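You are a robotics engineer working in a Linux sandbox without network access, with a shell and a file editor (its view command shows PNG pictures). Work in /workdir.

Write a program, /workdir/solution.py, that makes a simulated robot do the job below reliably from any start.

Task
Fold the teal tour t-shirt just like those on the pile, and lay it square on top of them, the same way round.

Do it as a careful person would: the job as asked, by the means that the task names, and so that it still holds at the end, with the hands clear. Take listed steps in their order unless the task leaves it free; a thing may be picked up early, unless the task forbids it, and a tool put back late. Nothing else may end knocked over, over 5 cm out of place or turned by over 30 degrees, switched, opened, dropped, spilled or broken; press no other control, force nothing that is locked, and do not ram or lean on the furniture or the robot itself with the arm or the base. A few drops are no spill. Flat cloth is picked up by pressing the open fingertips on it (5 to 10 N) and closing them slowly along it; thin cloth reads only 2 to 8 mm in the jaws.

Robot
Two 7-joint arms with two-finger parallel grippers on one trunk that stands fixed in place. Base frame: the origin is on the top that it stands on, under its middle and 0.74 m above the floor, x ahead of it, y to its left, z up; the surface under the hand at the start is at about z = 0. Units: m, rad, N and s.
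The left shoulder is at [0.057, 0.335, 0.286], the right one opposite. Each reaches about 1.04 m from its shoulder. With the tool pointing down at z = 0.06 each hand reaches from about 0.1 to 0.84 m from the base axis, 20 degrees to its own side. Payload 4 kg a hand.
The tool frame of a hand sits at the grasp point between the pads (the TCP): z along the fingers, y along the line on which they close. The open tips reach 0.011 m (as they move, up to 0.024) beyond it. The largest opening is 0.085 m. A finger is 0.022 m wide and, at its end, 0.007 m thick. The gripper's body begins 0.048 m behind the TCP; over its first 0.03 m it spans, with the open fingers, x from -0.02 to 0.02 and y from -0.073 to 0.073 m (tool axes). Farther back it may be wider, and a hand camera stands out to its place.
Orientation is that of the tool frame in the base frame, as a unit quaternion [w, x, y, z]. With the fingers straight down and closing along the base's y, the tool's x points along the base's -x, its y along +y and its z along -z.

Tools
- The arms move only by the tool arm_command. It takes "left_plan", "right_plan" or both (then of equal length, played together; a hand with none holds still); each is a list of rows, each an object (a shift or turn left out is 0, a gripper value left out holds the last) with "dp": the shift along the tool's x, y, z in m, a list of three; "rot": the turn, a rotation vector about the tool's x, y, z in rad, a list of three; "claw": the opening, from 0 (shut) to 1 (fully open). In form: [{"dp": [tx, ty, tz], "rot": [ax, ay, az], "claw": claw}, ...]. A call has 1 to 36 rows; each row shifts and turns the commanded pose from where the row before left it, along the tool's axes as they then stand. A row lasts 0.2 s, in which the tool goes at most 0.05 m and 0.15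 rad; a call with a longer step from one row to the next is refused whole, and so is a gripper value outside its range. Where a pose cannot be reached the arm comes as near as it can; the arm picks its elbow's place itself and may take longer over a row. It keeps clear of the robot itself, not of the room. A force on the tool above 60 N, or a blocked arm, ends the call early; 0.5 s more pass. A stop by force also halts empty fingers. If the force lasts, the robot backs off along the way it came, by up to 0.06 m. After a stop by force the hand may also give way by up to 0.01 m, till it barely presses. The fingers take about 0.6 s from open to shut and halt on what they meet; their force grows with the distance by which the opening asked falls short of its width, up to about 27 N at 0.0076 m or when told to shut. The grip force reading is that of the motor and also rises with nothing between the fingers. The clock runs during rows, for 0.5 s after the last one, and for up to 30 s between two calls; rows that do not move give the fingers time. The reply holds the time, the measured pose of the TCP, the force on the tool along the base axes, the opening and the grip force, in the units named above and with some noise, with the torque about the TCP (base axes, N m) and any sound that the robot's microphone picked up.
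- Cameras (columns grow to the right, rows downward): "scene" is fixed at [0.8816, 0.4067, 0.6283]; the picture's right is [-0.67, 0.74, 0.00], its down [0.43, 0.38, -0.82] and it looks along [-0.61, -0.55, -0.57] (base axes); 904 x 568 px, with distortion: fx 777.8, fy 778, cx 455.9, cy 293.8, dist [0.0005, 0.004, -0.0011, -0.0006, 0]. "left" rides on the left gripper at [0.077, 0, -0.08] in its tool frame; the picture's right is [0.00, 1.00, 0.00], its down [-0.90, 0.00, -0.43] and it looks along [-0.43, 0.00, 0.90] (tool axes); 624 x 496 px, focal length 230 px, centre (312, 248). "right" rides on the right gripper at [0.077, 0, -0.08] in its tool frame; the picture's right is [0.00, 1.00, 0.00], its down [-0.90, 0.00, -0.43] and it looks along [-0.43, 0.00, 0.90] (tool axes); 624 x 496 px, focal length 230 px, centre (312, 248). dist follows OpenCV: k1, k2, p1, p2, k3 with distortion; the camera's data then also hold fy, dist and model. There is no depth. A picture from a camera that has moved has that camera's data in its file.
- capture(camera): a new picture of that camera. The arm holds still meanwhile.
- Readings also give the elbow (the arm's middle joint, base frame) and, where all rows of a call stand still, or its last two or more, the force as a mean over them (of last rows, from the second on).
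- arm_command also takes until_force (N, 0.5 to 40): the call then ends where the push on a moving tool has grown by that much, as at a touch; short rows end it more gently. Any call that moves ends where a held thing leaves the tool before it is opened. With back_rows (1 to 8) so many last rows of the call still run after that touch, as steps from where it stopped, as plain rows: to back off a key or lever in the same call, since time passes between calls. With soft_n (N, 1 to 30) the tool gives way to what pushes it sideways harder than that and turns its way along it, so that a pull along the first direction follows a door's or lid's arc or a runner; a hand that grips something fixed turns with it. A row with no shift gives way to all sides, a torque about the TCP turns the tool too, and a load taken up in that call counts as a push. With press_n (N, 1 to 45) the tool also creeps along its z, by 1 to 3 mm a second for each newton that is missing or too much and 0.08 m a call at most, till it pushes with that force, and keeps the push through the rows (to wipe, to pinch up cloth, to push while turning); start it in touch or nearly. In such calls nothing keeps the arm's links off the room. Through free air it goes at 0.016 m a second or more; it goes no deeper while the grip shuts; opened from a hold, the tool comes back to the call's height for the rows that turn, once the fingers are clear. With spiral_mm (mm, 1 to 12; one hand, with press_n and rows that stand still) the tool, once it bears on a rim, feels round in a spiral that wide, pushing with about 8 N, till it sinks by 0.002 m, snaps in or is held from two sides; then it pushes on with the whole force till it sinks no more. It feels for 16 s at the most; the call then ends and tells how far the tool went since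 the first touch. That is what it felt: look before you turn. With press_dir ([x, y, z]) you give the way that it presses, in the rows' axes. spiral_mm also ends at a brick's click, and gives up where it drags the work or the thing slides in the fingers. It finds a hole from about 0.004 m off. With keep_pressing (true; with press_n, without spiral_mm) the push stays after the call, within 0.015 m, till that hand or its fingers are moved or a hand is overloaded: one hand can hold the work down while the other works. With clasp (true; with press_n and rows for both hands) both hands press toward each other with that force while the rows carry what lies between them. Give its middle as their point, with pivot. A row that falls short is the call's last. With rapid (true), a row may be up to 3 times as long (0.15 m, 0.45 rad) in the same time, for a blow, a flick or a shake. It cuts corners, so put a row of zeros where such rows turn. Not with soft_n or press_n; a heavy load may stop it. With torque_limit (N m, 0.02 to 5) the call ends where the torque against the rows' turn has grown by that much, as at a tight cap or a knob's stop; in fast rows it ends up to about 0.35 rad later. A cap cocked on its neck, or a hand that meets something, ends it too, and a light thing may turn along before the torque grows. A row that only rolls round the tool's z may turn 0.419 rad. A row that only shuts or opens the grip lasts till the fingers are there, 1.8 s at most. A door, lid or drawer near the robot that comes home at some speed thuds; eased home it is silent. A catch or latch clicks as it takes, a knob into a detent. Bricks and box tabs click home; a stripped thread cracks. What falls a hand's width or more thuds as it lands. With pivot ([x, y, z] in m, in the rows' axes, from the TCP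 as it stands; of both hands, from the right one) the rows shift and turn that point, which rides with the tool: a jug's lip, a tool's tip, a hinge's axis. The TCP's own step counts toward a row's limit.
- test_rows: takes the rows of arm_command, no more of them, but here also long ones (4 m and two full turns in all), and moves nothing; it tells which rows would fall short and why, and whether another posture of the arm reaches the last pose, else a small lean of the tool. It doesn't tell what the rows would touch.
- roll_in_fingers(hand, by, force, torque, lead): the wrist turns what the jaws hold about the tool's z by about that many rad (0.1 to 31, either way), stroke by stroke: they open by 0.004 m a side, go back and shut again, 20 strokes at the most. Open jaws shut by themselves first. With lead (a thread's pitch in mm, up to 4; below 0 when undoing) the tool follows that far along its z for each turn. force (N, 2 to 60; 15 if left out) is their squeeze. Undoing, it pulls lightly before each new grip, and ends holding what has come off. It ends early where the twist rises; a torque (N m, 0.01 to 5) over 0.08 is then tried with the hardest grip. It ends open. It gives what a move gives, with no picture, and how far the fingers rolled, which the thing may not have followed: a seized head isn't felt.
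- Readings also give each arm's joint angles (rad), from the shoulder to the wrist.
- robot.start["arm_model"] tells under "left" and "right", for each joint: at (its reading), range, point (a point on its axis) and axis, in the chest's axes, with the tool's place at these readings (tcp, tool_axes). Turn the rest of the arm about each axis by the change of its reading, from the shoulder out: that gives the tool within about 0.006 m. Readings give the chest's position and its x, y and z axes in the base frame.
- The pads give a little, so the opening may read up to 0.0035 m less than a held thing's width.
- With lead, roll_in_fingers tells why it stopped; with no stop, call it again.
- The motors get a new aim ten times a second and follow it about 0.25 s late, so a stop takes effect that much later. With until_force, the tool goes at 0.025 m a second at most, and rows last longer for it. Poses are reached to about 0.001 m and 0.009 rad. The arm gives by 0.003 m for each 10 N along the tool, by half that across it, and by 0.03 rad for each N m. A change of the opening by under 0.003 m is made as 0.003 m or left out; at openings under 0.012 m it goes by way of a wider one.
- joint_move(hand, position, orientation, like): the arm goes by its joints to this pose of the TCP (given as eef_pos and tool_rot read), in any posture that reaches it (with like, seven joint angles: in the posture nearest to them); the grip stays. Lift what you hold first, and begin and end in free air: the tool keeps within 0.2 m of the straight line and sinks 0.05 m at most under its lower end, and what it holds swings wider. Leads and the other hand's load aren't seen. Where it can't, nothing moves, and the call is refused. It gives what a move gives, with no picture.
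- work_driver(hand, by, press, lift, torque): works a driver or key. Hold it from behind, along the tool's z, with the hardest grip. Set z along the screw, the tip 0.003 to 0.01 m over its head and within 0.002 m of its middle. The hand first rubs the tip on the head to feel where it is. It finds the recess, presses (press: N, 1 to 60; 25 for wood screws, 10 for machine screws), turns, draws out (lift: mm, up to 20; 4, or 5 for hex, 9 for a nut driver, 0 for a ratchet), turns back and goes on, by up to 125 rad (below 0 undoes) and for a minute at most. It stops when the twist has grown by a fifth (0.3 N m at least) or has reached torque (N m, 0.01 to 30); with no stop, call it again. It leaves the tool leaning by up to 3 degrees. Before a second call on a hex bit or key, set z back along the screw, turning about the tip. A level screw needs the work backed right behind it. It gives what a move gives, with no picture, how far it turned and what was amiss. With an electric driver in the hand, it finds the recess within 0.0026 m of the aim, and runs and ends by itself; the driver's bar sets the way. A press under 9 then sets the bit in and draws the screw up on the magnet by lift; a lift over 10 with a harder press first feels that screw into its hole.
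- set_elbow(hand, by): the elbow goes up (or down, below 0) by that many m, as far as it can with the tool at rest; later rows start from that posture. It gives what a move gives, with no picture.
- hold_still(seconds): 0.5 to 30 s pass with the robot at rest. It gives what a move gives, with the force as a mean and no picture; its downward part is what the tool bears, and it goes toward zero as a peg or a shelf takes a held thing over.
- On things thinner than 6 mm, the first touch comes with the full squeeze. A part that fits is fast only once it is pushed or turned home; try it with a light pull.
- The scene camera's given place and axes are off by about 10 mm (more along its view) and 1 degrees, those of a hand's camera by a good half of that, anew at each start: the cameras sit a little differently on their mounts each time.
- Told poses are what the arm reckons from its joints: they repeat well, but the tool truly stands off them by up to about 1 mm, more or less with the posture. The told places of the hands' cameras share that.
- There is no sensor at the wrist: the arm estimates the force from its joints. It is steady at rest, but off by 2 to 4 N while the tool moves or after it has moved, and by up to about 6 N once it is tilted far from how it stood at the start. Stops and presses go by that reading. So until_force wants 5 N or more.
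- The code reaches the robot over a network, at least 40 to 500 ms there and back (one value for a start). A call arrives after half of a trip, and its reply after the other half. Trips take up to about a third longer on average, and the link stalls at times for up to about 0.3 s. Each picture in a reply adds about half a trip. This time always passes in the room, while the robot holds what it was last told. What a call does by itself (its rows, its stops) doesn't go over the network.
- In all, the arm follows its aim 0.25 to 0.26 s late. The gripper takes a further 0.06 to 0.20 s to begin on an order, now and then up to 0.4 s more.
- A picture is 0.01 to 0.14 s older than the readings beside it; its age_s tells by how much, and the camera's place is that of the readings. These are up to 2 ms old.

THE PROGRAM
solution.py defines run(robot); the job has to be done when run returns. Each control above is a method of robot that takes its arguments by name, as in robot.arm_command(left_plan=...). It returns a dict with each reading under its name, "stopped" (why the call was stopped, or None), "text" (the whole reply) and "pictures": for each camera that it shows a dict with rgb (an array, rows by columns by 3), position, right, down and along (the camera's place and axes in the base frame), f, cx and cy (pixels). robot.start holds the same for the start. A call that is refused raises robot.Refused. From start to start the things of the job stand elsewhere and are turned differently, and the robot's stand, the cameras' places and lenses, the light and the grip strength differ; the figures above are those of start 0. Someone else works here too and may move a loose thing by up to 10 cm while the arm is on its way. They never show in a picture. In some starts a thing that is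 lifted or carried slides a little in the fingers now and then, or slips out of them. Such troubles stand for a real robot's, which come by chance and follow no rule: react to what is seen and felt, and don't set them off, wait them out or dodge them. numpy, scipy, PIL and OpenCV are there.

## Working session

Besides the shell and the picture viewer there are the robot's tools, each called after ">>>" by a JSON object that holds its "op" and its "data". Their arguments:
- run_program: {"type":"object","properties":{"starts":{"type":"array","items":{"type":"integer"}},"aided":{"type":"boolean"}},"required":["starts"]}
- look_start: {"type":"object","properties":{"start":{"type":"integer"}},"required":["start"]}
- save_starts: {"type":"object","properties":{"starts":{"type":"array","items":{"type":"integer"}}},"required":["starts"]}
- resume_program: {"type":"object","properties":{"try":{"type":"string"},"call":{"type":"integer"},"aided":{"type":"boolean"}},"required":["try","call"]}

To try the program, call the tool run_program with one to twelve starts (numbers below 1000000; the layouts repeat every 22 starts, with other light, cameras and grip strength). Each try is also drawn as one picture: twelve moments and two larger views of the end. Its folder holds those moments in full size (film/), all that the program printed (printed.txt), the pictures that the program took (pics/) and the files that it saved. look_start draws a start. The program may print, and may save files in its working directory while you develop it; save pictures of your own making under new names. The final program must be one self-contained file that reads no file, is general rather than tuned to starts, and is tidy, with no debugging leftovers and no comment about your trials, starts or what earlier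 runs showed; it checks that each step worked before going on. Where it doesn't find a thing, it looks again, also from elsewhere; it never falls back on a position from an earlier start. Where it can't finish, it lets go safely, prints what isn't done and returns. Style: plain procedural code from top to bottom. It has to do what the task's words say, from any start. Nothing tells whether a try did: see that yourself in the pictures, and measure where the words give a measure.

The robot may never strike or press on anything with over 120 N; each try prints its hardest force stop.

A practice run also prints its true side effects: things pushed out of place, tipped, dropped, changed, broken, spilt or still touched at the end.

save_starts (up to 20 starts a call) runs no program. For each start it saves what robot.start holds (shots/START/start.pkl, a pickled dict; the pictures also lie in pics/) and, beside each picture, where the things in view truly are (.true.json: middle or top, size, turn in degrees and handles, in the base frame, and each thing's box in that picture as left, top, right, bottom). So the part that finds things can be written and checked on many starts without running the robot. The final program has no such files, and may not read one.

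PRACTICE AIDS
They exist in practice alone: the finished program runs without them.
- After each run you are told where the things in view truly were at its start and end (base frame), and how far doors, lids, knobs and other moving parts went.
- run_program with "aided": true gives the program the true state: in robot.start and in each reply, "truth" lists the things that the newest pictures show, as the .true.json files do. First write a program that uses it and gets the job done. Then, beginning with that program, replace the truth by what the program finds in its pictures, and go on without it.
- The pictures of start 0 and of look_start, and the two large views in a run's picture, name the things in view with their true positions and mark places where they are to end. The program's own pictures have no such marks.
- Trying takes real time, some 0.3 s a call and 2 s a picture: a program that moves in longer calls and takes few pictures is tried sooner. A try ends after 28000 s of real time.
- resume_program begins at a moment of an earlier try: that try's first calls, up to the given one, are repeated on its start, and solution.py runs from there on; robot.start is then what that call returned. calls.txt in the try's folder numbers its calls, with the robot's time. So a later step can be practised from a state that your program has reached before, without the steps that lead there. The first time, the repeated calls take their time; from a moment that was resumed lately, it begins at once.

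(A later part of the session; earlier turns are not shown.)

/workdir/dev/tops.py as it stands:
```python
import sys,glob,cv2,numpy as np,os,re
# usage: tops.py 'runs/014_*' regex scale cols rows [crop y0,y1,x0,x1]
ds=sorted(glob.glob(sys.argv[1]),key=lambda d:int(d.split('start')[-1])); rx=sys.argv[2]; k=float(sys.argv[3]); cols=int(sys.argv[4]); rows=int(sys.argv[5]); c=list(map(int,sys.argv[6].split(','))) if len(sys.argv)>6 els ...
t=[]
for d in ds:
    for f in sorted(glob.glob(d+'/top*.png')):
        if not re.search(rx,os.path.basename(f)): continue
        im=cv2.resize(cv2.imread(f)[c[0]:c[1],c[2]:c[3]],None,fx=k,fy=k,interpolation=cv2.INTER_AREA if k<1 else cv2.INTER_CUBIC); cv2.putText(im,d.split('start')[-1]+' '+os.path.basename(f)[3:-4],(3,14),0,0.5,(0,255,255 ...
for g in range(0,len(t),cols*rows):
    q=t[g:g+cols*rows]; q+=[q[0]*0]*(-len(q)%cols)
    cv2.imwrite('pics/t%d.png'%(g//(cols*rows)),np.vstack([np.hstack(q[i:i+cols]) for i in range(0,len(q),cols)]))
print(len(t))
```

View /workdir/pics/t0.png

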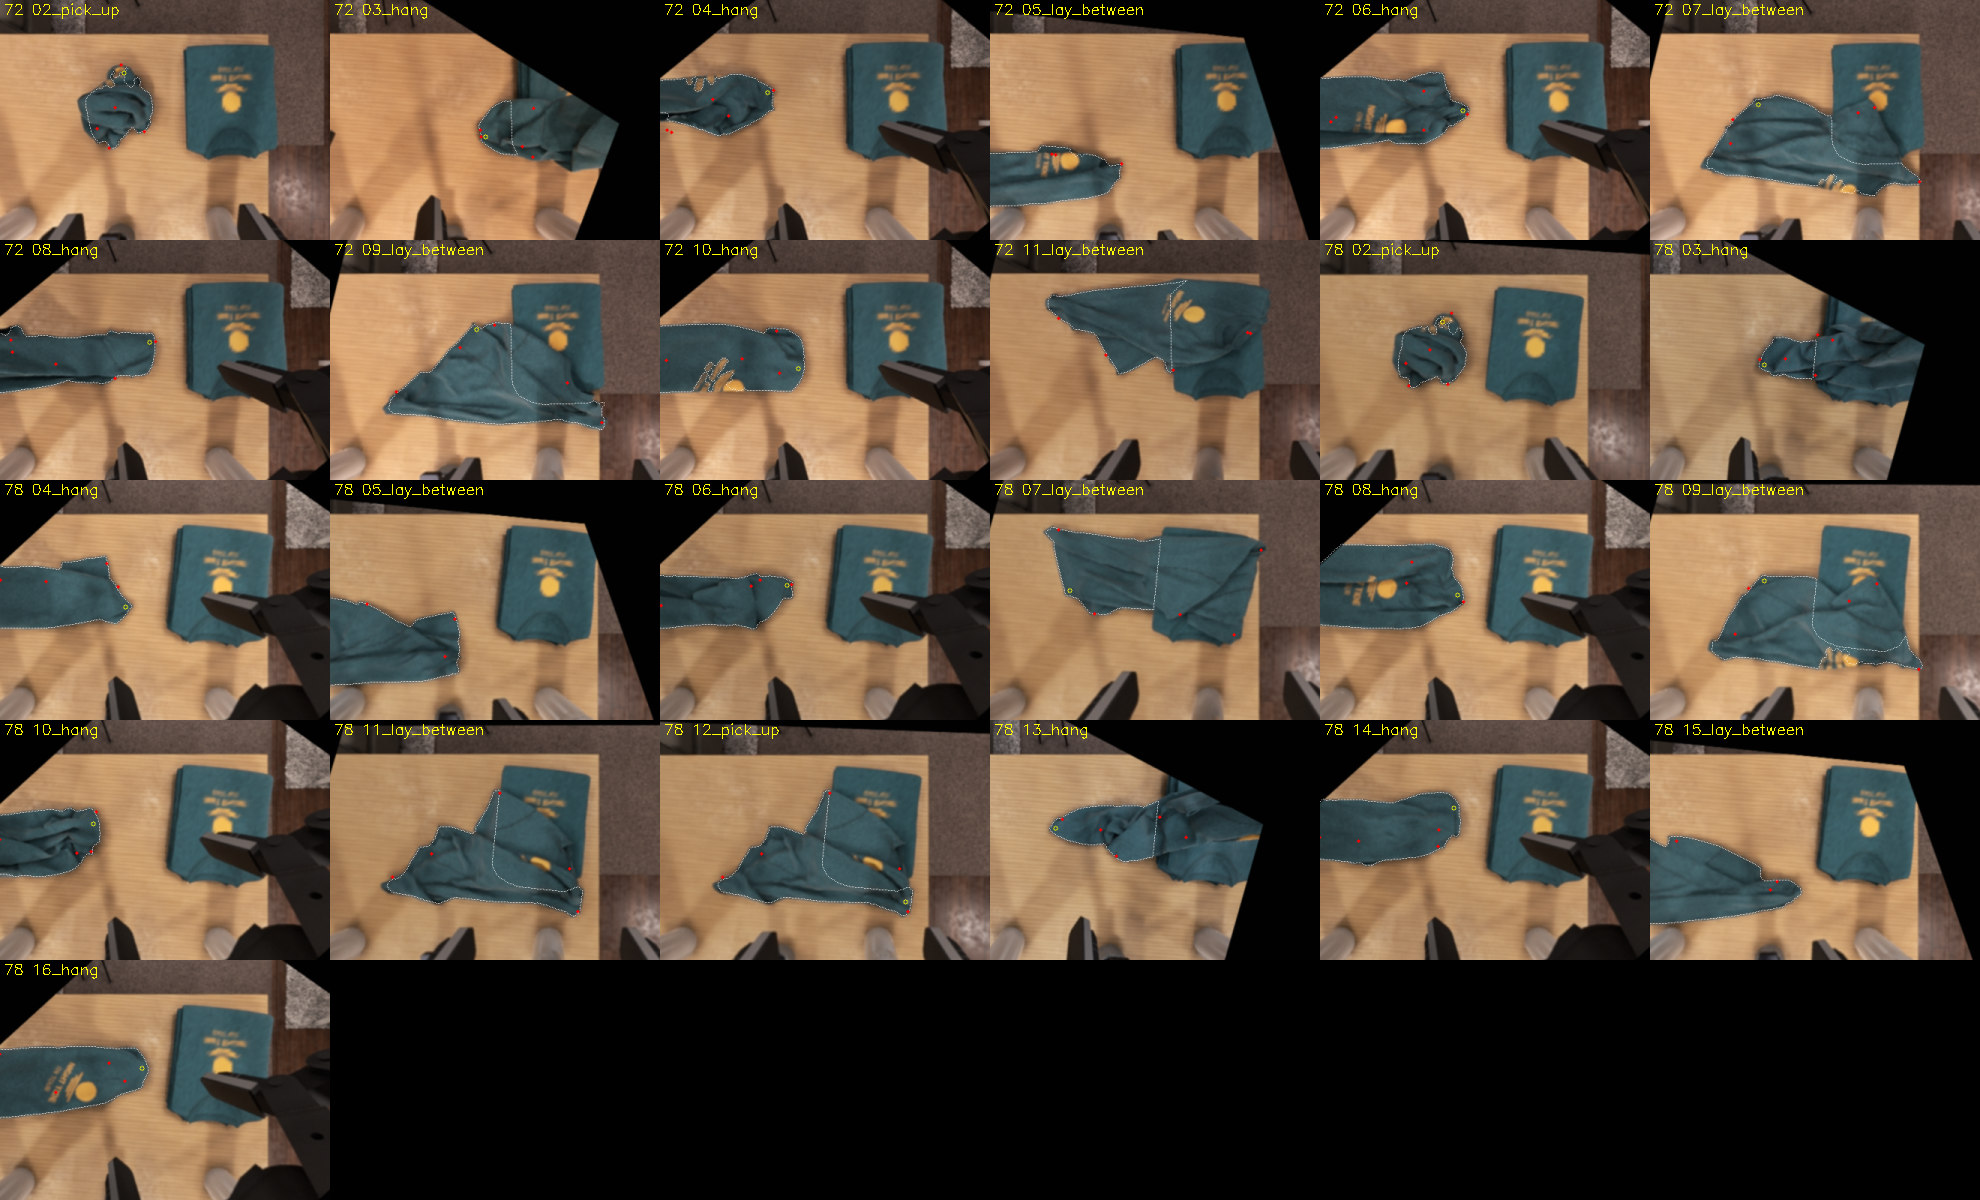

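```bash
cd /workdir && python3 dev/tops.py 'runs/016_start[678][0367]' 'pick_up|hang' 0.7 8 6 130,400,130,480; grep -h "MISHAP" -B12 runs/016_start70/log.txt | grep -v "^     Q" | head -40 | cut -c1-160
```

```text
35
58 travel<over_pile l w1283 t 172.7  | l [0.3, 0.62, 0.451] F[1, 0, 0] g0.0853 | r [0.413, -0.485, 0.5] F[-1, 1, -1] g0.0853
59 travel<view_from r w1286 t 175.5  | l [0.3, 0.62, 0.451] F[1, 0, 0] g0.0853 | r [0.68, -0.276, 0.45] F[-2, -1, 0] g0.0853
61 travel<over_pile l w1290 t 177.6  | l [0.3, 0.62, 0.451] F[1, 0, 0] g0.0853 | r [0.68, -0.276, 0.45] F[-1, -1, 1] g0.0853
62 travel<view_from r w1291 t 178.8  | l [0.3, 0.62, 0.451] F[1, 0, 0] g0.0853 | r [0.68, -0.276, 0.45] F[-1, -1, 1] g0.0853
64 travel<over_pile l w1294 t 180.7  | l [0.3, 0.62, 0.451] F[1, 0, 0] g0.0853 | r [0.68, -0.276, 0.45] F[-1, -1, 1] g0.0853
65 travel<view_from r w1295 t 181.9  | l [0.3, 0.62, 0.451] F[1, 0, 0] g0.0853 | r [0.68, -0.276, 0.45] F[-1, -1, 0] g0.0853
  MISHAP measure_pile the pile can't be made out
--
71 travel<over_pile l w1316 t 197.8  | l [0.299, 0.62, 0.45] F[1, 0, 0] g0.0853 | r [0.414, -0.485, 0.499] F[0, -1, 0] g0.0853
72 travel<view_from r w1321 t 201.2  | l [0.3, 0.62, 0.45] F[1, 0, 0] g0.0853 | r [0.68, -0.277, 0.45] F[0, -1, 0] g0.0853
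74 travel<over_pile l w1324 t 203.2  | l [0.3, 0.62, 0.45] F[1, 0, 0] g0.0853 | r [0.68, -0.277, 0.45] F[0, -1, 0] g0.0853
75 travel<view_from r w1327 t 205.1  | l [0.3, 0.62, 0.45] F[1, 0, 0] g0.0853 | r [0.681, -0.276, 0.45] F[-1, 0, 0] g0.0853
77 travel<over_pile l w1331 t 207.0  | l [0.3, 0.62, 0.45] F[1, 0, 0] g0.0853 | r [0.681, -0.276, 0.45] F[-1, 0, 0] g0.0853
78 travel<view_from r w1333 t 208.2  | l [0.3, 0.62, 0.45] F[1, 0, 0] g0.0853 | r [0.681, -0.276, 0.45] F[-1, 0, 0] g0.0853
  MISHAP measure_pile the pile can't be made out
--
84 travel<over_pile l w1354 t 224.5  | l [0.3, 0.62, 0.45] F[1, 0, 0] g0.0853 | r [0.413, -0.485, 0.5] F[0, 0, 0] g0.0853
85 travel<view_from r w1357 t 227.3  | l [0.3, 0.62, 0.45] F[1, 0, 0] g0.0853 | r [0.68, -0.276, 0.45] F[-1, 0, 1] g0.0853
87 travel<over_pile l w1360 t 229.3  | l [0.3, 0.62, 0.45] F[1, 0, 0] g0.0853 | r [0.68, -0.276, 0.45] F[-2, -1, 1] g0.0853
88 travel<view_from r w1361 t 230.4  | l [0.3, 0.62, 0.45] F[1, 0, 0] g0.0853 | r [0.68, -0.276, 0.45] F[-2, -1, 1] g0.0853
90 travel<over_pile l w1365 t 232.5  | l [0.3, 0.62, 0.45] F[1, 0, 0] g0.0853 | r [0.68, -0.276, 0.45] F[-2, -1, 1] g0.0853
91 travel<view_from r w1366 t 233.8  | l [0.3, 0.62, 0.45] F[1, 0, 0] g0.0853 | r [0.68, -0.276, 0.45] F[-2, -1, 1] g0.0853
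  MISHAP measure_pile the pile can't be made out
```

View /workdir/pics/t0.png

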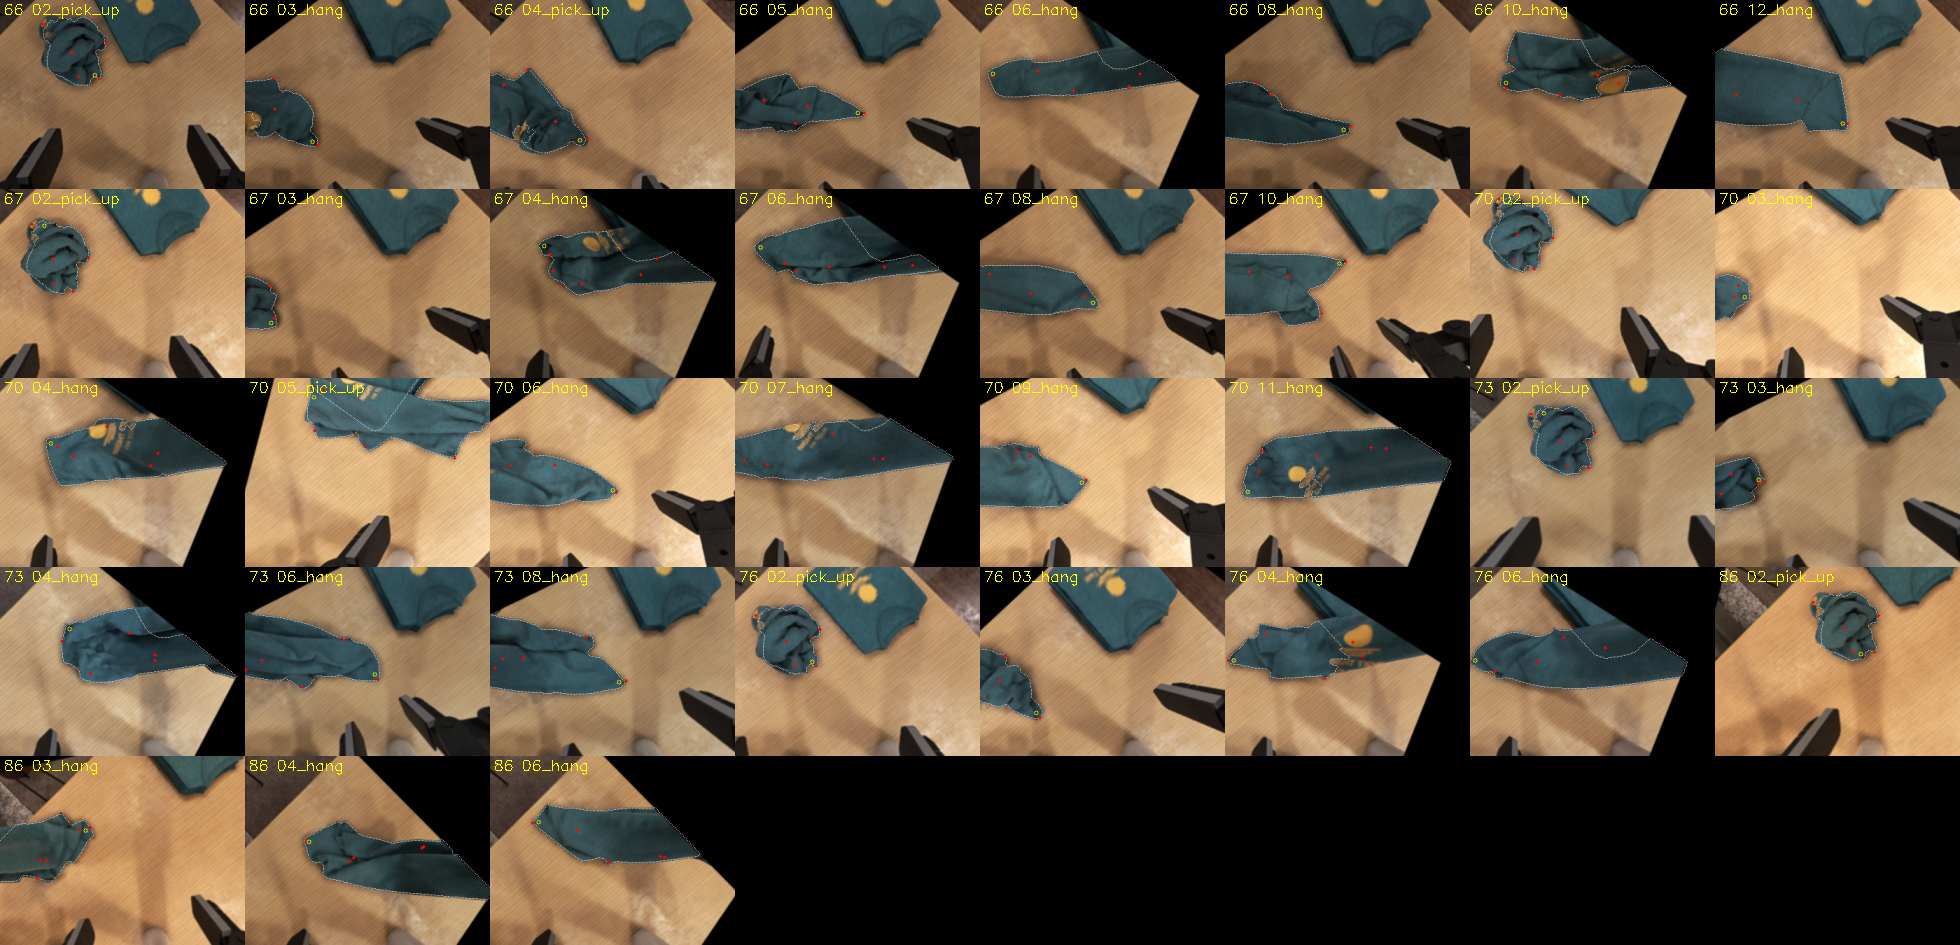

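```bash
cd /workdir && cat src/a_base.py src/b_move.py
```

```text
"""Fold a crumpled t-shirt and lay it on the pile of folded ones.

1. Survey: calibrate the hand cameras, find the table's edges and the pile.
2. Spread: hang the shirt from a corner, take the end that hangs lowest with the
   other hand and lay it down between both, until the collar lies open.
3. Halve: lift it by the shoulders and lay it down with the hem folded under.
4. Stack: lift it along one side's fold line and lay it on the pile so that both
   sides fold under.

Places on the shirt are (u, v): u across from the middle, v down from the collar.
A frame is (middle of the collar, direction from the collar to the hem).
"""
import itertools

import cv2
import numpy as np
from scipy import ndimage as ndi
from scipy.optimize import least_squares
from scipy.spatial.transform import Rotation

HANDS = ("left", "right")
SIDES = (1, -1)
SIDE = {"left": 1, "right": -1}
OTHER = {"left": "right", "right": "left"}
BASE = {"left": np.array([0.06, 0.33]), "right": np.array([0.06, -0.33])}
MAST = np.zeros(2)
SHOULDER_Z, UPPER_ARM, FOREARM, HAND = 0.286, 0.4208, 0.3143, 0.334
ARM_REACH = 1.05
TIP = 0.024                     # from the TCP to the ends of the shut fingers
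JAW = 0.085
BODY = np.array([[x, y, -0.07] for x in (-0.02, 0.02) for y in (-0.06, 0.06)]   # from the fingertips, tool axes
                + [[x, y, -0.04] for x in (-0.015, 0.015) for y in (-0.05, 0.05)]
                + [[0.105, y, -0.1] for y in (-0.025, 0.025)]
                + [[0.05 * np.cos(a), 0.05 * np.sin(a), z] for a in np.arange(8) * np.pi / 4 for z in (-0.14, -0.33)])

SHIRT_LENGTH = 0.665
FOLDED = np.array([0.275, 0.35])    # first guess at the width and length of a folded shirt
COLLAR_U = 0.077
SHOULDER_SLOPE = 0.47
SUN_V = 0.172                   # middle of the round print
HOLD_U, HOLD_V = 0.2, 0.08      # where the shoulders are held
LOOP = 0.026                    # cloth used up by the bend of a fold
HALVE_TOLERANCE, COLLAR_TOLERANCE = 0.02, 0.004
SKEW = 0.06                     # by how much the halved shirt hangs askew, per metre
ATTEMPTS, TIME_LIMIT = 15, 1400

RES = 0.0025
CORNER = np.array([-0.2, -1.0])
GRID = np.stack(np.meshgrid(np.arange(-0.2, 1.1, RES), np.arange(-1.0, 0.75, RES), indexing="ij"), -1)

S = {}                          # the robot, its last reply and what has been found


class Mishap(Exception):
    """A step did not work; the shirt has to be put down and looked at again."""


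# ---------------------------------------------------------------- geometry

def turn(v):
    return Rotation.from_rotvec(v).as_matrix()


def norm(v):
    return np.linalg.norm(v, axis=-1)


def unit(v):
    return v / np.maximum(norm(v), 1e-9)[..., None]


def perp(v):
    return np.stack([-v[..., 1], v[..., 0]], -1)


def dot(a, b):
    return (a * b).sum(-1)


def angle(v):
    return np.arctan2(v[..., 1], v[..., 0])


def heading(a):
    return np.stack([np.cos(a), np.sin(a)], -1)


def wrap(a, period=2 * np.pi):
    return (a + period / 2) % period - period / 2


def eased(n):
    u = np.arange(1, n + 1) / n
    return u - np.sin(2 * np.pi * u) / (2 * np.pi)


def place(frame, u, v):
    return frame[0] + u * perp(frame[1]) + v * frame[1]


def within(frame, p):
    return dot(p - frame[0], perp(frame[1])), dot(p - frame[0], frame[1])


def off_segment(a, b, p):
    t = np.clip(dot(p - a, b - a) / np.maximum(dot(b - a, b - a), 1e-9), 0, 1)
    return norm(a + t[..., None] * (b - a) - p)


# ---------------------------------------------------------------- moving

def pose(hand):
    """Place of the fingertips, and the tool's axes."""
    w, x, y, z = S["reply"][hand + "_tool_rot"]
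    axes = Rotation.from_quat([x, y, z, w]).as_matrix()
    return np.array(S["reply"][hand + "_eef_pos"], float) + TIP * axes[:, 2], axes


def tip(hand):
    return pose(hand)[0]


def gap(hand):
    return S["reply"][hand + "_finger_gap"]


def holding(hand):
    return 0.0012 < gap(hand) < 0.025


def azimuth(hand, p):
    return angle(p[:2] - BASE[hand])


def twist_in(hand, p, axes):
    """How far a tool with these axes is turned about its own z, from the plane of its arm."""
    return wrap(angle(axes[:2, 0] + axes[2, 0] / (1 - axes[2, 2]) * axes[:2, 2]) - azimuth(hand, p))


def twist_of(hand):
    return twist_in(hand, *pose(hand))


def ground(p, clear=0.012):
    """Height of what lies under p, with the pile taken as wider by clear."""
    return S["top"] * np.clip(1 - (off_pile(p[..., :2]) - clear) / 0.015, 0, 1) if "pile" in S else 0 * p[..., 0]


def aim(hand, p, twist, lean=0.0):
    """Tool axes at p: as near to the given outward lean as the arm allows."""
    a, t = azimuth(hand, p), np.linspace(-0.6, 1.7, 461)
    out, up = norm(p[:2] - BASE[hand]) - HAND * np.sin(t), p[2] + HAND * np.cos(t) - SHOULDER_Z
    span = np.hypot(out, up)
    bend = np.arccos(np.clip((FOREARM ** 2 + span ** 2 - UPPER_ARM ** 2) / (2 * FOREARM * span), -1, 1))
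    wrist = np.arctan2(up, out) - bend + np.pi / 2 - t
    strain = np.maximum([span - 0.705, 0.27 - span, 0.5 * (0.14 - out), 0.2 * (wrist - 1.9)], 0).sum(0)
    lean = t[(0.02 * abs(t - lean) + strain).argmin()]
    return turn(-lean * np.r_[perp(heading(a)), 0]) @ turn([0, 0, a + twist]) @ np.diag([1.0, -1.0, -1.0])


def sunk(p, axes):
    """How deep the gripper's body would be in the table or the pile."""
    body = p + BODY @ axes.T
    return max(0.0, (ground(body) + 0.006 - body[:, 2]).max())


def goal(hand, p, twist, opening=None, lean=0.0):
    """The pose nearest to p that is in reach and clear of the table and the pile."""
    out = p[:2] - BASE[hand]
    far = np.sqrt(ARM_REACH ** 2 - (p[2] - SHOULDER_Z) ** 2)
    near = np.interp(p[2], [0.3, 0.45, 0.62, 0.8], [0.15, 0.19, 0.22, 0.28])
    p = np.r_[BASE[hand] + unit(out) * np.clip(norm(out), near, far), p[2]]
    p[2] = max(p[2], ground(p, 0.028) + 0.012)
    axes = aim(hand, p, np.clip(twist, -2.8, 2.8), lean)
    return p + [0, 0, sunk(p, axes)], axes, opening


def shifted(hand, by, opening=None):
    p, axes = pose(hand)
    return p + by, axes, opening


def move(legs, step=0.13, **options):
    """Go through legs, each a dict of hand: (fingertips, axes, opening), in rows of at most step."""
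    hands = [h for h in HANDS if any(h in leg for leg in legs)]
    rapid = step > 0.045
    now, plans = {h: pose(h) for h in hands}, {h: [] for h in hands}
    for leg in legs:
        ends = {h: leg.get(h, (*now[h], None)) for h in hands}
        spins = {h: Rotation.from_matrix(now[h][1].T @ ends[h][1]).as_rotvec() for h in hands}
        rows = 1 + int(max(max(norm(ends[h][0] - now[h][0]) / step, norm(spins[h]) / (0.4 if rapid else 0.14))
                           for h in hands))
        for h in hands:
            axes = now[h][1]
            for _ in range(rows):
                turned = axes @ turn(spins[h] / rows)
                shift = axes.T @ ((ends[h][0] - now[h][0]) / rows - TIP * (turned - axes)[:, 2])
                row = {"dp": shift.tolist(), "rot": (spins[h] / rows).tolist()}
                if ends[h][2] is not None:
                    row["claw"] = float(ends[h][2] / JAW)
                plans[h].append(row)
                axes = turned
            now[h] = ends[h][0], axes
    if rapid:
        options["rapid"] = True
    for i in range(0, len(plans[hands[0]]), 36):
        S["reply"] = S["robot"].arm_command(**{h + "_plan": plans[h][i:i + 36] for h in hands}, **options)
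        stopped = S["reply"]["stopped"]
        if stopped and ("left the tool" in stopped or "until_force" not in options):
            raise Mishap(stopped)


def posture(hand, p, axes):
    """Joint angles, roughly, that reach this pose with the elbow up."""
    wrist = p - HAND * axes[:, 2] - np.r_[BASE[hand], SHOULDER_Z]
    a, span = angle(wrist), np.clip(norm(wrist), 0.25, 0.73)
    shoulder = (np.arctan2(norm(wrist[:2]), wrist[2])
                - np.arccos((UPPER_ARM ** 2 + span ** 2 - FOREARM ** 2) / (2 * UPPER_ARM * span)))
    elbow = np.pi - np.arccos((UPPER_ARM ** 2 + FOREARM ** 2 - span ** 2) / (2 * UPPER_ARM * FOREARM))
    lean = np.arctan2(axes[:2, 2] @ heading(a), -axes[2, 2])
    return [float(q) for q in (-SIDE[hand] * a, shoulder, 0, elbow, 0, np.pi - shoulder - elbow - lean,
                               -SIDE[hand] * twist_in(hand, p, axes))]


def travel(goals):
    """Bring empty hands to their goals through free air."""
    low = {h: goal(h, np.r_[tip(h)[:2], S["top"] + 0.13], twist_of(h)) for h in goals if tip(h)[2] < S["top"] + 0.09}
    if low:
        move([low])
    todo = sorted(goals, key=lambda h: -norm(goals[h][0] - tip(OTHER[h])))
    for hand in todo * 2:
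        p, axes = goals[hand][:2]
        if hand not in todo:
            continue
        x, y, z, w = Rotation.from_matrix(axes).as_quat().tolist()
        try:
            S["reply"] = S["robot"].joint_move(hand=hand, position=(p - TIP * axes[:, 2]).tolist(),
                                               orientation=[w, x, y, z], like=posture(hand, p, axes))
        except S["robot"].Refused:
            continue
        if S["reply"]["stopped"]:
            raise Mishap(S["reply"]["stopped"])
        todo = [h for h in todo if h != hand]
    if todo:
        move([{h: goals[h] for h in todo}])


def parked(hand):
    return goal(hand, np.array([0.3, SIDE[hand] * 0.62, 0.45]), np.clip(twist_of(hand), -1.5, 1.5), JAW)


def grip_pose(hand, spot, closing, later=0.0, beside=None):
    """Pose in which both fingertips touch the cloth at spot and close about along closing. The tool is
    to be turned by later afterwards; the other hand may be at work beside it."""
    options = []
    for twist in np.arange(-2.6, 2.61, 0.04):
        axes = aim(hand, spot, twist)
        p = spot + [0, 0, 0.02 * abs(axes[2, 1]) + 0.008 * abs(axes[2, 0])]
        cost = (abs(wrap(angle(axes[:, 1]) - angle(closing), np.pi)) + 6 * abs(axes[2, 1]) + 80 * sunk(p, axes)
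                + 0.03 * abs(twist + later / 2) + 2 * max(0, abs(twist + later) - 2.6))
        if beside is not None:
            cost += 3 * max(0, 0.16 - norm(spot[:2] + 0.08 * axes[:2, 0] - beside[:2]))
        options.append((cost, p, axes))
    return min(options, key=lambda option: option[0])[1:]


def pinch(poses, opening=0.04, least=0.0018):
    """Press the open fingertips on the cloth and close them along it, till each hand holds at least so much."""
    def at(hand, width, up, wiggle=0.0):
        p, axes = poses[hand]
        short = 0.057 - np.sqrt(0.057 ** 2 - (width / 2 - 0.0063) ** 2)     # open fingers end short of shut ones
        return p + short * axes[:, 2] + [0, 0, up], axes @ turn([0, 0, wiggle]), width

    hands = list(poses)
    travel({h: at(h, opening, S["top"] + 0.09) for h in hands})
    move([{h: at(h, opening, S["top"] + 0.015) for h in hands}], 0.04)
    for deeper in (0.0, 0.0015, 0.003):
        down = [{h: at(h, opening, up) for h in hands} for up in (0.012, 0.012, 0.006, -deeper)]
        shut = [{h: at(h, opening * (1 - i / 7), 0.001 * i / 7 - deeper, 0.015 * (-1) ** i) for h in hands}
                for i in range(1, 8)]
        move(down + shut + [{}], 0.012)
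        hands = [h for h in hands if gap(h) < least]
        if not hands:
            return
        opening = 0.05
        move([{h: shifted(h, [0, 0, 0.002], opening) for h in hands}, {}], 0.012)
    raise Mishap("the fingers caught too little cloth")


def let_go(hands, away=np.zeros(2)):
    move([{h: shifted(h, [0, 0, 0.002], 0.04) for h in hands}, {h: shifted(h, [0, 0, 0.004]) for h in hands}, {},
          {h: shifted(h, np.r_[away, 0.05]) for h in hands}, {h: shifted(h, np.r_[away, 0.09], JAW) for h in hands}], 0.03)


def open_hands():
    shut = [h for h in HANDS if gap(h) < 0.9 * JAW]
    if shut:
        move([{h: shifted(h, [0, 0, 0.003], JAW) for h in shut}, {}, {}], 0.03)


def line():
    """Middle (x, y, z), direction from right to left and length of the line between the hands."""
    left, right = tip("left"), tip("right")
    return np.r_[(left + right) / 2, np.pi / 2 + wrap(angle(left - right) - np.pi / 2), norm(left - right)]


def sweep(lines, step=0.13):
    """Take the line between the hands through these; the tools turn with it."""
    turned = line()[3]
    yaw = {h: twist_of(h) + azimuth(h, tip(h)) - turned for h in HANDS}
    legs = []
    for x, y, z, a, width in lines:
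        ends = {h: np.r_[[x, y] + SIDE[h] * width / 2 * heading(a), z] for h in HANDS}
        for h in HANDS * 2:     # where one hand falls short, the other must not pull away from it
            ends[h] = goal(h, ends[h], 0)[0]
            between = ends[OTHER[h]] - ends[h]
            ends[OTHER[h]] = ends[h] + unit(between) * min(norm(between), width)
        legs.append({h: goal(h, ends[h], yaw[h] + a - azimuth(h, ends[h])) for h in HANDS})
    move(legs, step)
    if not all(holding(h) for h in HANDS):
        raise Mishap("the cloth slipped out of the fingers")


def glide(end):
    """Take the line there so gently that the cloth hardly swings."""
    start = line()
    way = norm((end - start)[:3]) + abs(end - start)[3] * end[4] / 2
    sweep([start + (end - start) * share for share in eased(4 + int(way / 0.055))])


def lay(end, outward, track, drift=np.zeros(2)):
    """Carry the cloth to the start of the track, a list of (distance outward, height) from the line end,
    and follow it. For each metre of height the hands keep aside by drift."""
    track = np.array(track, float)
    travelled = np.r_[0, np.cumsum(norm(np.diff(track, axis=0)))]
    marks = np.concatenate([[0]] + [np.linspace(a, b, 2 + int((b - a) / 0.042))[1:] for a, b in zip(travelled, travelled[1:])])
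    lines = [end + np.r_[out * outward + up * drift, up, 0, 0]
             for out, up in zip(np.interp(marks, travelled, track[:, 0]), np.interp(marks, travelled, track[:, 1]))]
    glide(np.r_[lines[0][:2], max(lines[0][2] + 0.03, line()[2] - 0.05), lines[0][3:]])
    sweep(lines, 0.06)
```

```bash
cd /workdir && cat src/c_see.py
```

```text
# ---------------------------------------------------------------- seeing

def capture(hand):
    return hand, S["robot"].capture(camera=hand)["pictures"][hand]


def camera(view, mounts):
    """Place and axes of the view's camera, corrected for how it sits on its mount."""
    hand, picture = view
    axes = np.stack([picture["right"], picture["down"], picture["along"]], 1)
    return picture["position"] + axes @ mounts[hand][:3], axes @ turn(mounts[hand][3:])


def features(picture):
    grey = cv2.createCLAHE(3, (6, 6)).apply(cv2.cvtColor(picture["rgb"], cv2.COLOR_RGB2GRAY))
    no_fingers = np.full(grey.shape, 255, np.uint8)
    no_fingers[int(picture["cy"]) + 40:] = 0
    points, looks = cv2.SIFT_create(1500, contrastThreshold=0.02, enable_precise_upscale=True).detectAndCompute(grey, no_fingers)
    rays = (np.reshape([p.pt for p in points], (-1, 2)) - [picture["cx"] - 0.5, picture["cy"] - 0.5]) / picture["f"]
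    return np.c_[rays, np.ones(len(rays))], looks


def calibrate(views):
    """The errors of the two camera mounts that make the views agree with each other."""
    found, pairs = [features(picture) for _, picture in views], []
    for i, j in itertools.combinations(range(len(views)), 2):
        if min(len(found[i][0]), len(found[j][0])) > 3 and norm(np.subtract(views[i][1]["position"], views[j][1]["position"])) > 0.05:
            same = np.array([(a.queryIdx, a.trainIdx) for a, b in cv2.BFMatcher().knnMatch(found[i][1], found[j][1], 2)
                             if a.distance < 0.75 * b.distance])
            if len(same) > 3:
                pairs.append((i, j, found[i][0][same[:, 0]], found[j][0][same[:, 1]]))

    def pixels_off(x):
        cameras, off = [camera(view, {"left": x[:6], "right": x[6:]}) for view in views], []
        for i, j, a, b in pairs:
            (p, first), (q, second) = cameras[i], cameras[j]
            across_a, across_b = np.cross(q - p, a @ first.T), np.cross(b @ second.T, q - p)
            off.append(views[i][1]["f"] * dot(across_a, b @ second.T)
                       / np.hypot(norm((across_a @ second)[:, :2]), norm((across_b @ first)[:, :2])))
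        return off

    x, likely = np.zeros(12), np.tile([0.005] * 3 + [0.01] * 3, 2)
    for gate, scale in ((14, 3), (4, 1), (1.5, 0.4)):
        pairs = [(i, j, a[abs(off) < gate], b[abs(off) < gate]) for (i, j, a, b), off in zip(pairs, pixels_off(x))]
        x = least_squares(lambda x: np.concatenate(pixels_off(x) + [0.5 * x / likely]), x,
                          x_scale=likely, loss="cauchy", f_scale=scale).x
    return {"left": x[:6], "right": x[6:]}


def from_above(view, z, grid=GRID):
    """The view's colours at the points of a level grid."""
    (origin, axes), picture = camera(view, S["mounts"]), view[1]
    rays = (grid - origin[:2]) @ axes[:2] + (z - origin[2]) * axes[2]
    pixels = rays[..., :2] / np.maximum(rays[..., 2:], 1e-3) * picture["f"] + [picture["cx"] - 0.5, picture["cy"] - 0.5]
    image = cv2.remap(picture["rgb"], np.clip(pixels, -9, 2000).astype(np.float32), None, cv2.INTER_LINEAR)
    return cv2.GaussianBlur(image.astype(np.float32), (0, 0), 0.7) + 1


def tints(image, table):
    """Logarithms of red, green and blue, measured against the wood within the mask table."""
    wood = image[table & (image[..., 0] > 1.25 * image[..., 2]) & (image[..., 0] > 60)]
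    if len(wood) < 100:
        raise Mishap("the table is not in view")
    return np.moveaxis(np.log(image / np.median(wood[::5], 0)), -1, 0)


def materials(image, table):
    """Masks of the cloth, with its print, and of bare wood."""
    r, g, b = tints(image, table)
    teal = ndi.binary_opening((r - g < -0.42) & (r - b < -0.7) & (g > -1.9))
    teal |= ndi.binary_dilation(teal, iterations=2) & (r - b < -0.4) & (r - g < -0.22)
    gold = (g - b > 0.2) & (r - b > 0.2) & (g > -0.15) & ndi.binary_dilation(teal, iterations=14)
    cloth = solid(teal | gold)
    return cloth, (abs(r - b) < 0.4) & (abs(r - g) < 0.2) & (g > -1.1) & ~cloth


def solid(mask):
    mask = ndi.binary_opening(mask)
    return ndi.binary_fill_holes(mask | ndi.binary_closing(mask, iterations=3))


def contour(mask):
    outlines = cv2.findContours(mask.astype(np.uint8), cv2.RETR_EXTERNAL, cv2.CHAIN_APPROX_NONE)[0]
    return max(outlines, key=len)[:, 0, ::-1] * RES + CORNER


def field(values):
    return lambda p: ndi.map_coordinates(values, np.moveaxis((p - CORNER) / RES, -1, 0), order=1, mode="nearest")


def distance_to(mask):
    """A function that tells how far points lie outside the mask (below 0: inside)."""
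    outside, inside = [cv2.distanceTransform(m.astype(np.uint8), cv2.DIST_L2, cv2.DIST_MASK_PRECISE) for m in (~mask, mask)]
    return field(cv2.GaussianBlur(outside - inside - 0.5 * np.sign(outside - inside), (0, 0), 0.8) * RES)


def find_table(views):
    """Outward normals and offsets of the table's four edges."""
    grid = np.stack(np.meshgrid(np.arange(-0.95, 1.25, 0.005), np.arange(-1.3, 1.1, 0.005), indexing="ij"), -1)
    votes, ahead = 0, norm(grid - [0.2, -0.1]) < 0.2
    for view in views:
        image = from_above(view, 0.0, grid)
        r, g, b = tints(image, ahead)
        votes = votes + ((abs(r - g) < 0.12) & (abs(g - b) < 0.2) & (g > -0.45) | materials(image, ahead)[0])
    slope = np.stack(np.gradient(cv2.GaussianBlur(votes.astype(np.float32), (0, 0), 1)), -1)
    points, slope = grid[norm(slope) > 0.05], slope[norm(slope) > 0.05]
    tables = []
    for a in np.radians(np.arange(0, 90, 0.5)):
        normals = heading(a + np.arange(4) * np.pi / 2)
        edges = np.array([np.histogram(points @ n, 260, (0.1, 1.4), weights=-slope @ n)[0] for n in normals])
        tables.append((edges.max(1).sum(), normals, 0.1025 + 0.005 * edges.argmax(1)))
    return max(tables, key=lambda table: table[0])[1:]


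def ink_in(image, mask):
    """How fully each point of the cloth is printed, from 0 to 1."""
    inner = ndi.binary_erosion(mask, iterations=3)
    if not inner.any():
        return np.zeros(mask.shape)
    plain, full = np.percentile(image[inner, 0], [50, 99.5])
    return np.clip((image[..., 0] - 1.5 * plain) / max(full - 1.5 * plain, 10), 0, 1) * inner * (image[..., 0] > 0.9 * image[..., 2])


def find_prints(ink):
    """The frames of the shirts whose print shows: a sun, with lettering below it."""
    disc = np.hypot(*np.mgrid[-12:13, -12:13]) <= 11
    fill, frames = cv2.filter2D(ink, -1, disc / disc.sum()), []
    points, weights = GRID[ink > 0.1], ink[ink > 0.1]
    while fill.max() > 0.6:
        sun = GRID[np.unravel_index(fill.argmax(), fill.shape)]
        fill[norm(GRID - sun) < 0.12] = 0
        for _ in range(3):
            sun = points[(norm(points - sun) < 0.034) & (weights > 0.5)].mean(0)
        letters = (norm(points - sun) > 0.04) & (norm(points - sun) < 0.135)
        offsets, strength = points[letters] - sun, weights[letters]
        if strength.sum() > 40:
            rough = angle(strength @ offsets)
            rows = [(np.sum(ndi.gaussian_filter1d(np.histogram(offsets @ heading(a), 140, (0, 0.14), weights=strength)[0], 2) ** 2), a)
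                    for a in rough + np.radians(np.arange(-10, 10.1, 0.5))]
            down = heading((rough + max(rows)[1]) / 2)
            frames.append((sun - SUN_V * down, down))
    return frames


def top_edge(u):
    """How far the neck or the shoulder lies below the collar's tips."""
    return np.where(abs(u) < COLLAR_U, 0.021 * (1 - (abs(u) / COLLAR_U) ** 2.6), (abs(u) - COLLAR_U) * np.tan(SHOULDER_SLOPE))


def folded_outline(frame, width, length):
    u, v = np.linspace(-1, 1, 15)[:, None] * (width / 2 - 0.015), np.linspace(0.05, length - 0.015, 18)[:, None]
    return np.vstack([place(frame, u, top_edge(u)), place(frame, u, length), place(frame, width / 2, v), place(frame, -width / 2, v)])


def find_pile(view, near=None):
    """Frame, width and length of the folded shirt whose outline fits best round a print, or None."""
    image = from_above(view, S["top"])
    mask = materials(image, S["inside"] > 0.03)[0] & (S["inside"] > -0.15)
    distance, fits = distance_to(mask), []

    def misfit(x):
        return np.r_[distance(folded_outline((x[:2], heading(x[2])), x[3], x[4])), 0.1 * (x[3:] - FOLDED)]

    for frame in find_prints(ink_in(image, mask)):
        if near is None or norm(place(frame, 0, SUN_V) - place(near, 0, SUN_V)) < 0.14:
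            x = np.r_[frame[0], angle(frame[1]), FOLDED]
            for scale in (0.01, 0.003):
                x = least_squares(misfit, x, loss="cauchy", f_scale=scale, x_scale=[1, 1, 5, 1, 1], max_nfev=30).x
            fits.append((np.median(abs(misfit(x))), (x[:2], heading(x[2])), x[3], x[4]))
    best = min(fits, key=lambda fit: fit[0], default=(1,))
    return best[1:] if best[0] < 0.006 else None


def pile_height(above, views):
    """The height at which the other views show the pile's print where the view from above does."""
    origin, sun = camera(above, S["mounts"])[0], place(S["pile"], 0, SUN_V + 0.03)
    patch = np.stack(np.meshgrid(*[np.arange(-0.09, 0.09, RES)] * 2, indexing="ij"), -1)

    def agreement(z):
        grid = origin[:2] + (sun + patch - origin[:2]) * (origin[2] - z) / (origin[2] - S["top"])
        reds = [np.maximum(image[..., 0] - image[..., 2], 0).ravel() for image in (from_above(v, z, grid) for v in [above] + views)]
        return sum(max(0, unit(reds[0]) @ unit(red)) ** 8 for red in reds[1:])

    return max(np.arange(0.01, 0.14, 0.001), key=agreement)


def hidden_by_pile(view):
    """Mask of what the pile covers in this view."""
    origin = camera(view, S["mounts"])[0]
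    foot = folded_outline(S["pile"], S["width"], S["length"])
    corners = np.vstack([foot, origin[:2] + (foot - origin[:2]) * origin[2] / (origin[2] - S["top"])])
    mask = np.zeros(GRID.shape[:2], np.uint8)
    cv2.fillConvexPoly(mask, cv2.convexHull(np.int32((corners - CORNER)[:, ::-1] / RES + 0.5)), 1)
    return cv2.dilate(mask, cv2.getStructuringElement(cv2.MORPH_ELLIPSE, (13, 13))) > 0


def find_shirt(views, z):
    """What the views show of the shirt beside the pile, or None."""
    images, hidden = [from_above(view, z) for view in views], [hidden_by_pile(view) for view in views]
    cloth, wood = np.swapaxes([materials(image, S["inside"] > 0.03) for image in images], 0, 1)
    cloth = (cloth & ~np.array(hidden)).any(0) & ~wood.any(0) & (S["inside"] > -0.01) & (GRID[..., 0] > -0.1)
    parts, count = ndi.label(ndi.binary_opening(cloth))
    sizes = np.bincount(parts[ndi.binary_erosion(cloth, iterations=4)], minlength=count + 2)[1:]
    if sizes.max() * RES ** 2 < 0.001:
        return None
    mask = solid(parts == 1 + sizes.argmax())
    return {"mask": mask, "points": GRID[mask], "outline": contour(mask), "hidden": np.all(hidden, 0),
            "inks": [ink_in(image, mask & ~covered) for image, covered in zip(images, hidden)]}


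def print_frame(shirt):
    frames = [frame for ink in shirt["inks"] for frame in find_prints(ink)[:1]]
    return (np.mean([f[0] for f in frames], 0), unit(np.sum([f[1] for f in frames], 0))) if frames else None


def find_collar(shirt, near=None):
    """Fit the neck and both shoulder lines to the shirt's outline, anywhere or near a frame. Gives the
    misfit and (x, y, direction, slope of the shoulder at +u, of that at -u, scale of the neck)."""
    distance, outline = distance_to(shirt["mask"]), shirt["outline"]
    neck, run = np.linspace(-0.07, 0.07, 15)[:, None], np.arange(0.008, 0.14, 0.012)[:, None]
    weights = np.r_[np.full(15, 1.5), np.tile(np.linspace(1, 0.5, len(run)), 2)]

    def misfit(x):
        frame, scale = (x[:, None, :2], heading(x[:, None, 2])), x[:, 5, None, None]
        edge = [place(frame, neck * scale, top_edge(neck))]
        for side, slope in ((1, x[:, 3, None, None]), (-1, x[:, 4, None, None])):
            edge.append(place(frame, side * (COLLAR_U * scale + run * np.cos(slope)), run * np.sin(slope)))
        chest = distance(place(frame, np.array([[-0.05], [0], [0.05]]), 0.07))
        return np.c_[distance(np.concatenate(edge, 1)) * weights, np.maximum(chest + 0.03, 0),
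                     0.02 * (x[:, 3:5] - SHOULDER_SLOPE), 0.08 * (x[:, 5] - 1)]

    guesses = []
    for steps in range(46, 74, 4):
        ahead = np.roll(outline, steps, 0)
        for side in (1, -1):
            x = np.c_[(outline + ahead) / 2, angle(outline - ahead) + side * np.pi / 2,
                      np.tile([SHOULDER_SLOPE, SHOULDER_SLOPE, 1], (len(outline), 1))]
            guesses.append(x[abs(norm(outline - ahead) - 2 * COLLAR_U) < 0.012])
    guesses = np.vstack(guesses)
    guesses = guesses[room(guesses[:, :2]) > 0.025]
    if near:
        guesses = np.r_[near[0], angle(near[1]), SHOULDER_SLOPE, SHOULDER_SLOPE, 1][None]
    if not len(guesses):
        return 1.0, None
    cost, fits = (np.minimum(abs(misfit(guesses)), 0.012) ** 2).sum(1), []
    for _ in range(4):
        x = guesses[cost.argmin()]
        cost[norm(guesses[:, :2] - x[:2]) < 0.03] = np.inf
        fit = least_squares(lambda x: misfit(x[None])[0], x, loss="soft_l1", f_scale=0.004,
                            x_scale=[1, 1, 10, 10, 10, 10], max_nfev=25)
        fits.append((np.sqrt(np.mean(fit.fun ** 2)), fit.x))
    return min(fits, key=lambda fit: fit[0])
```

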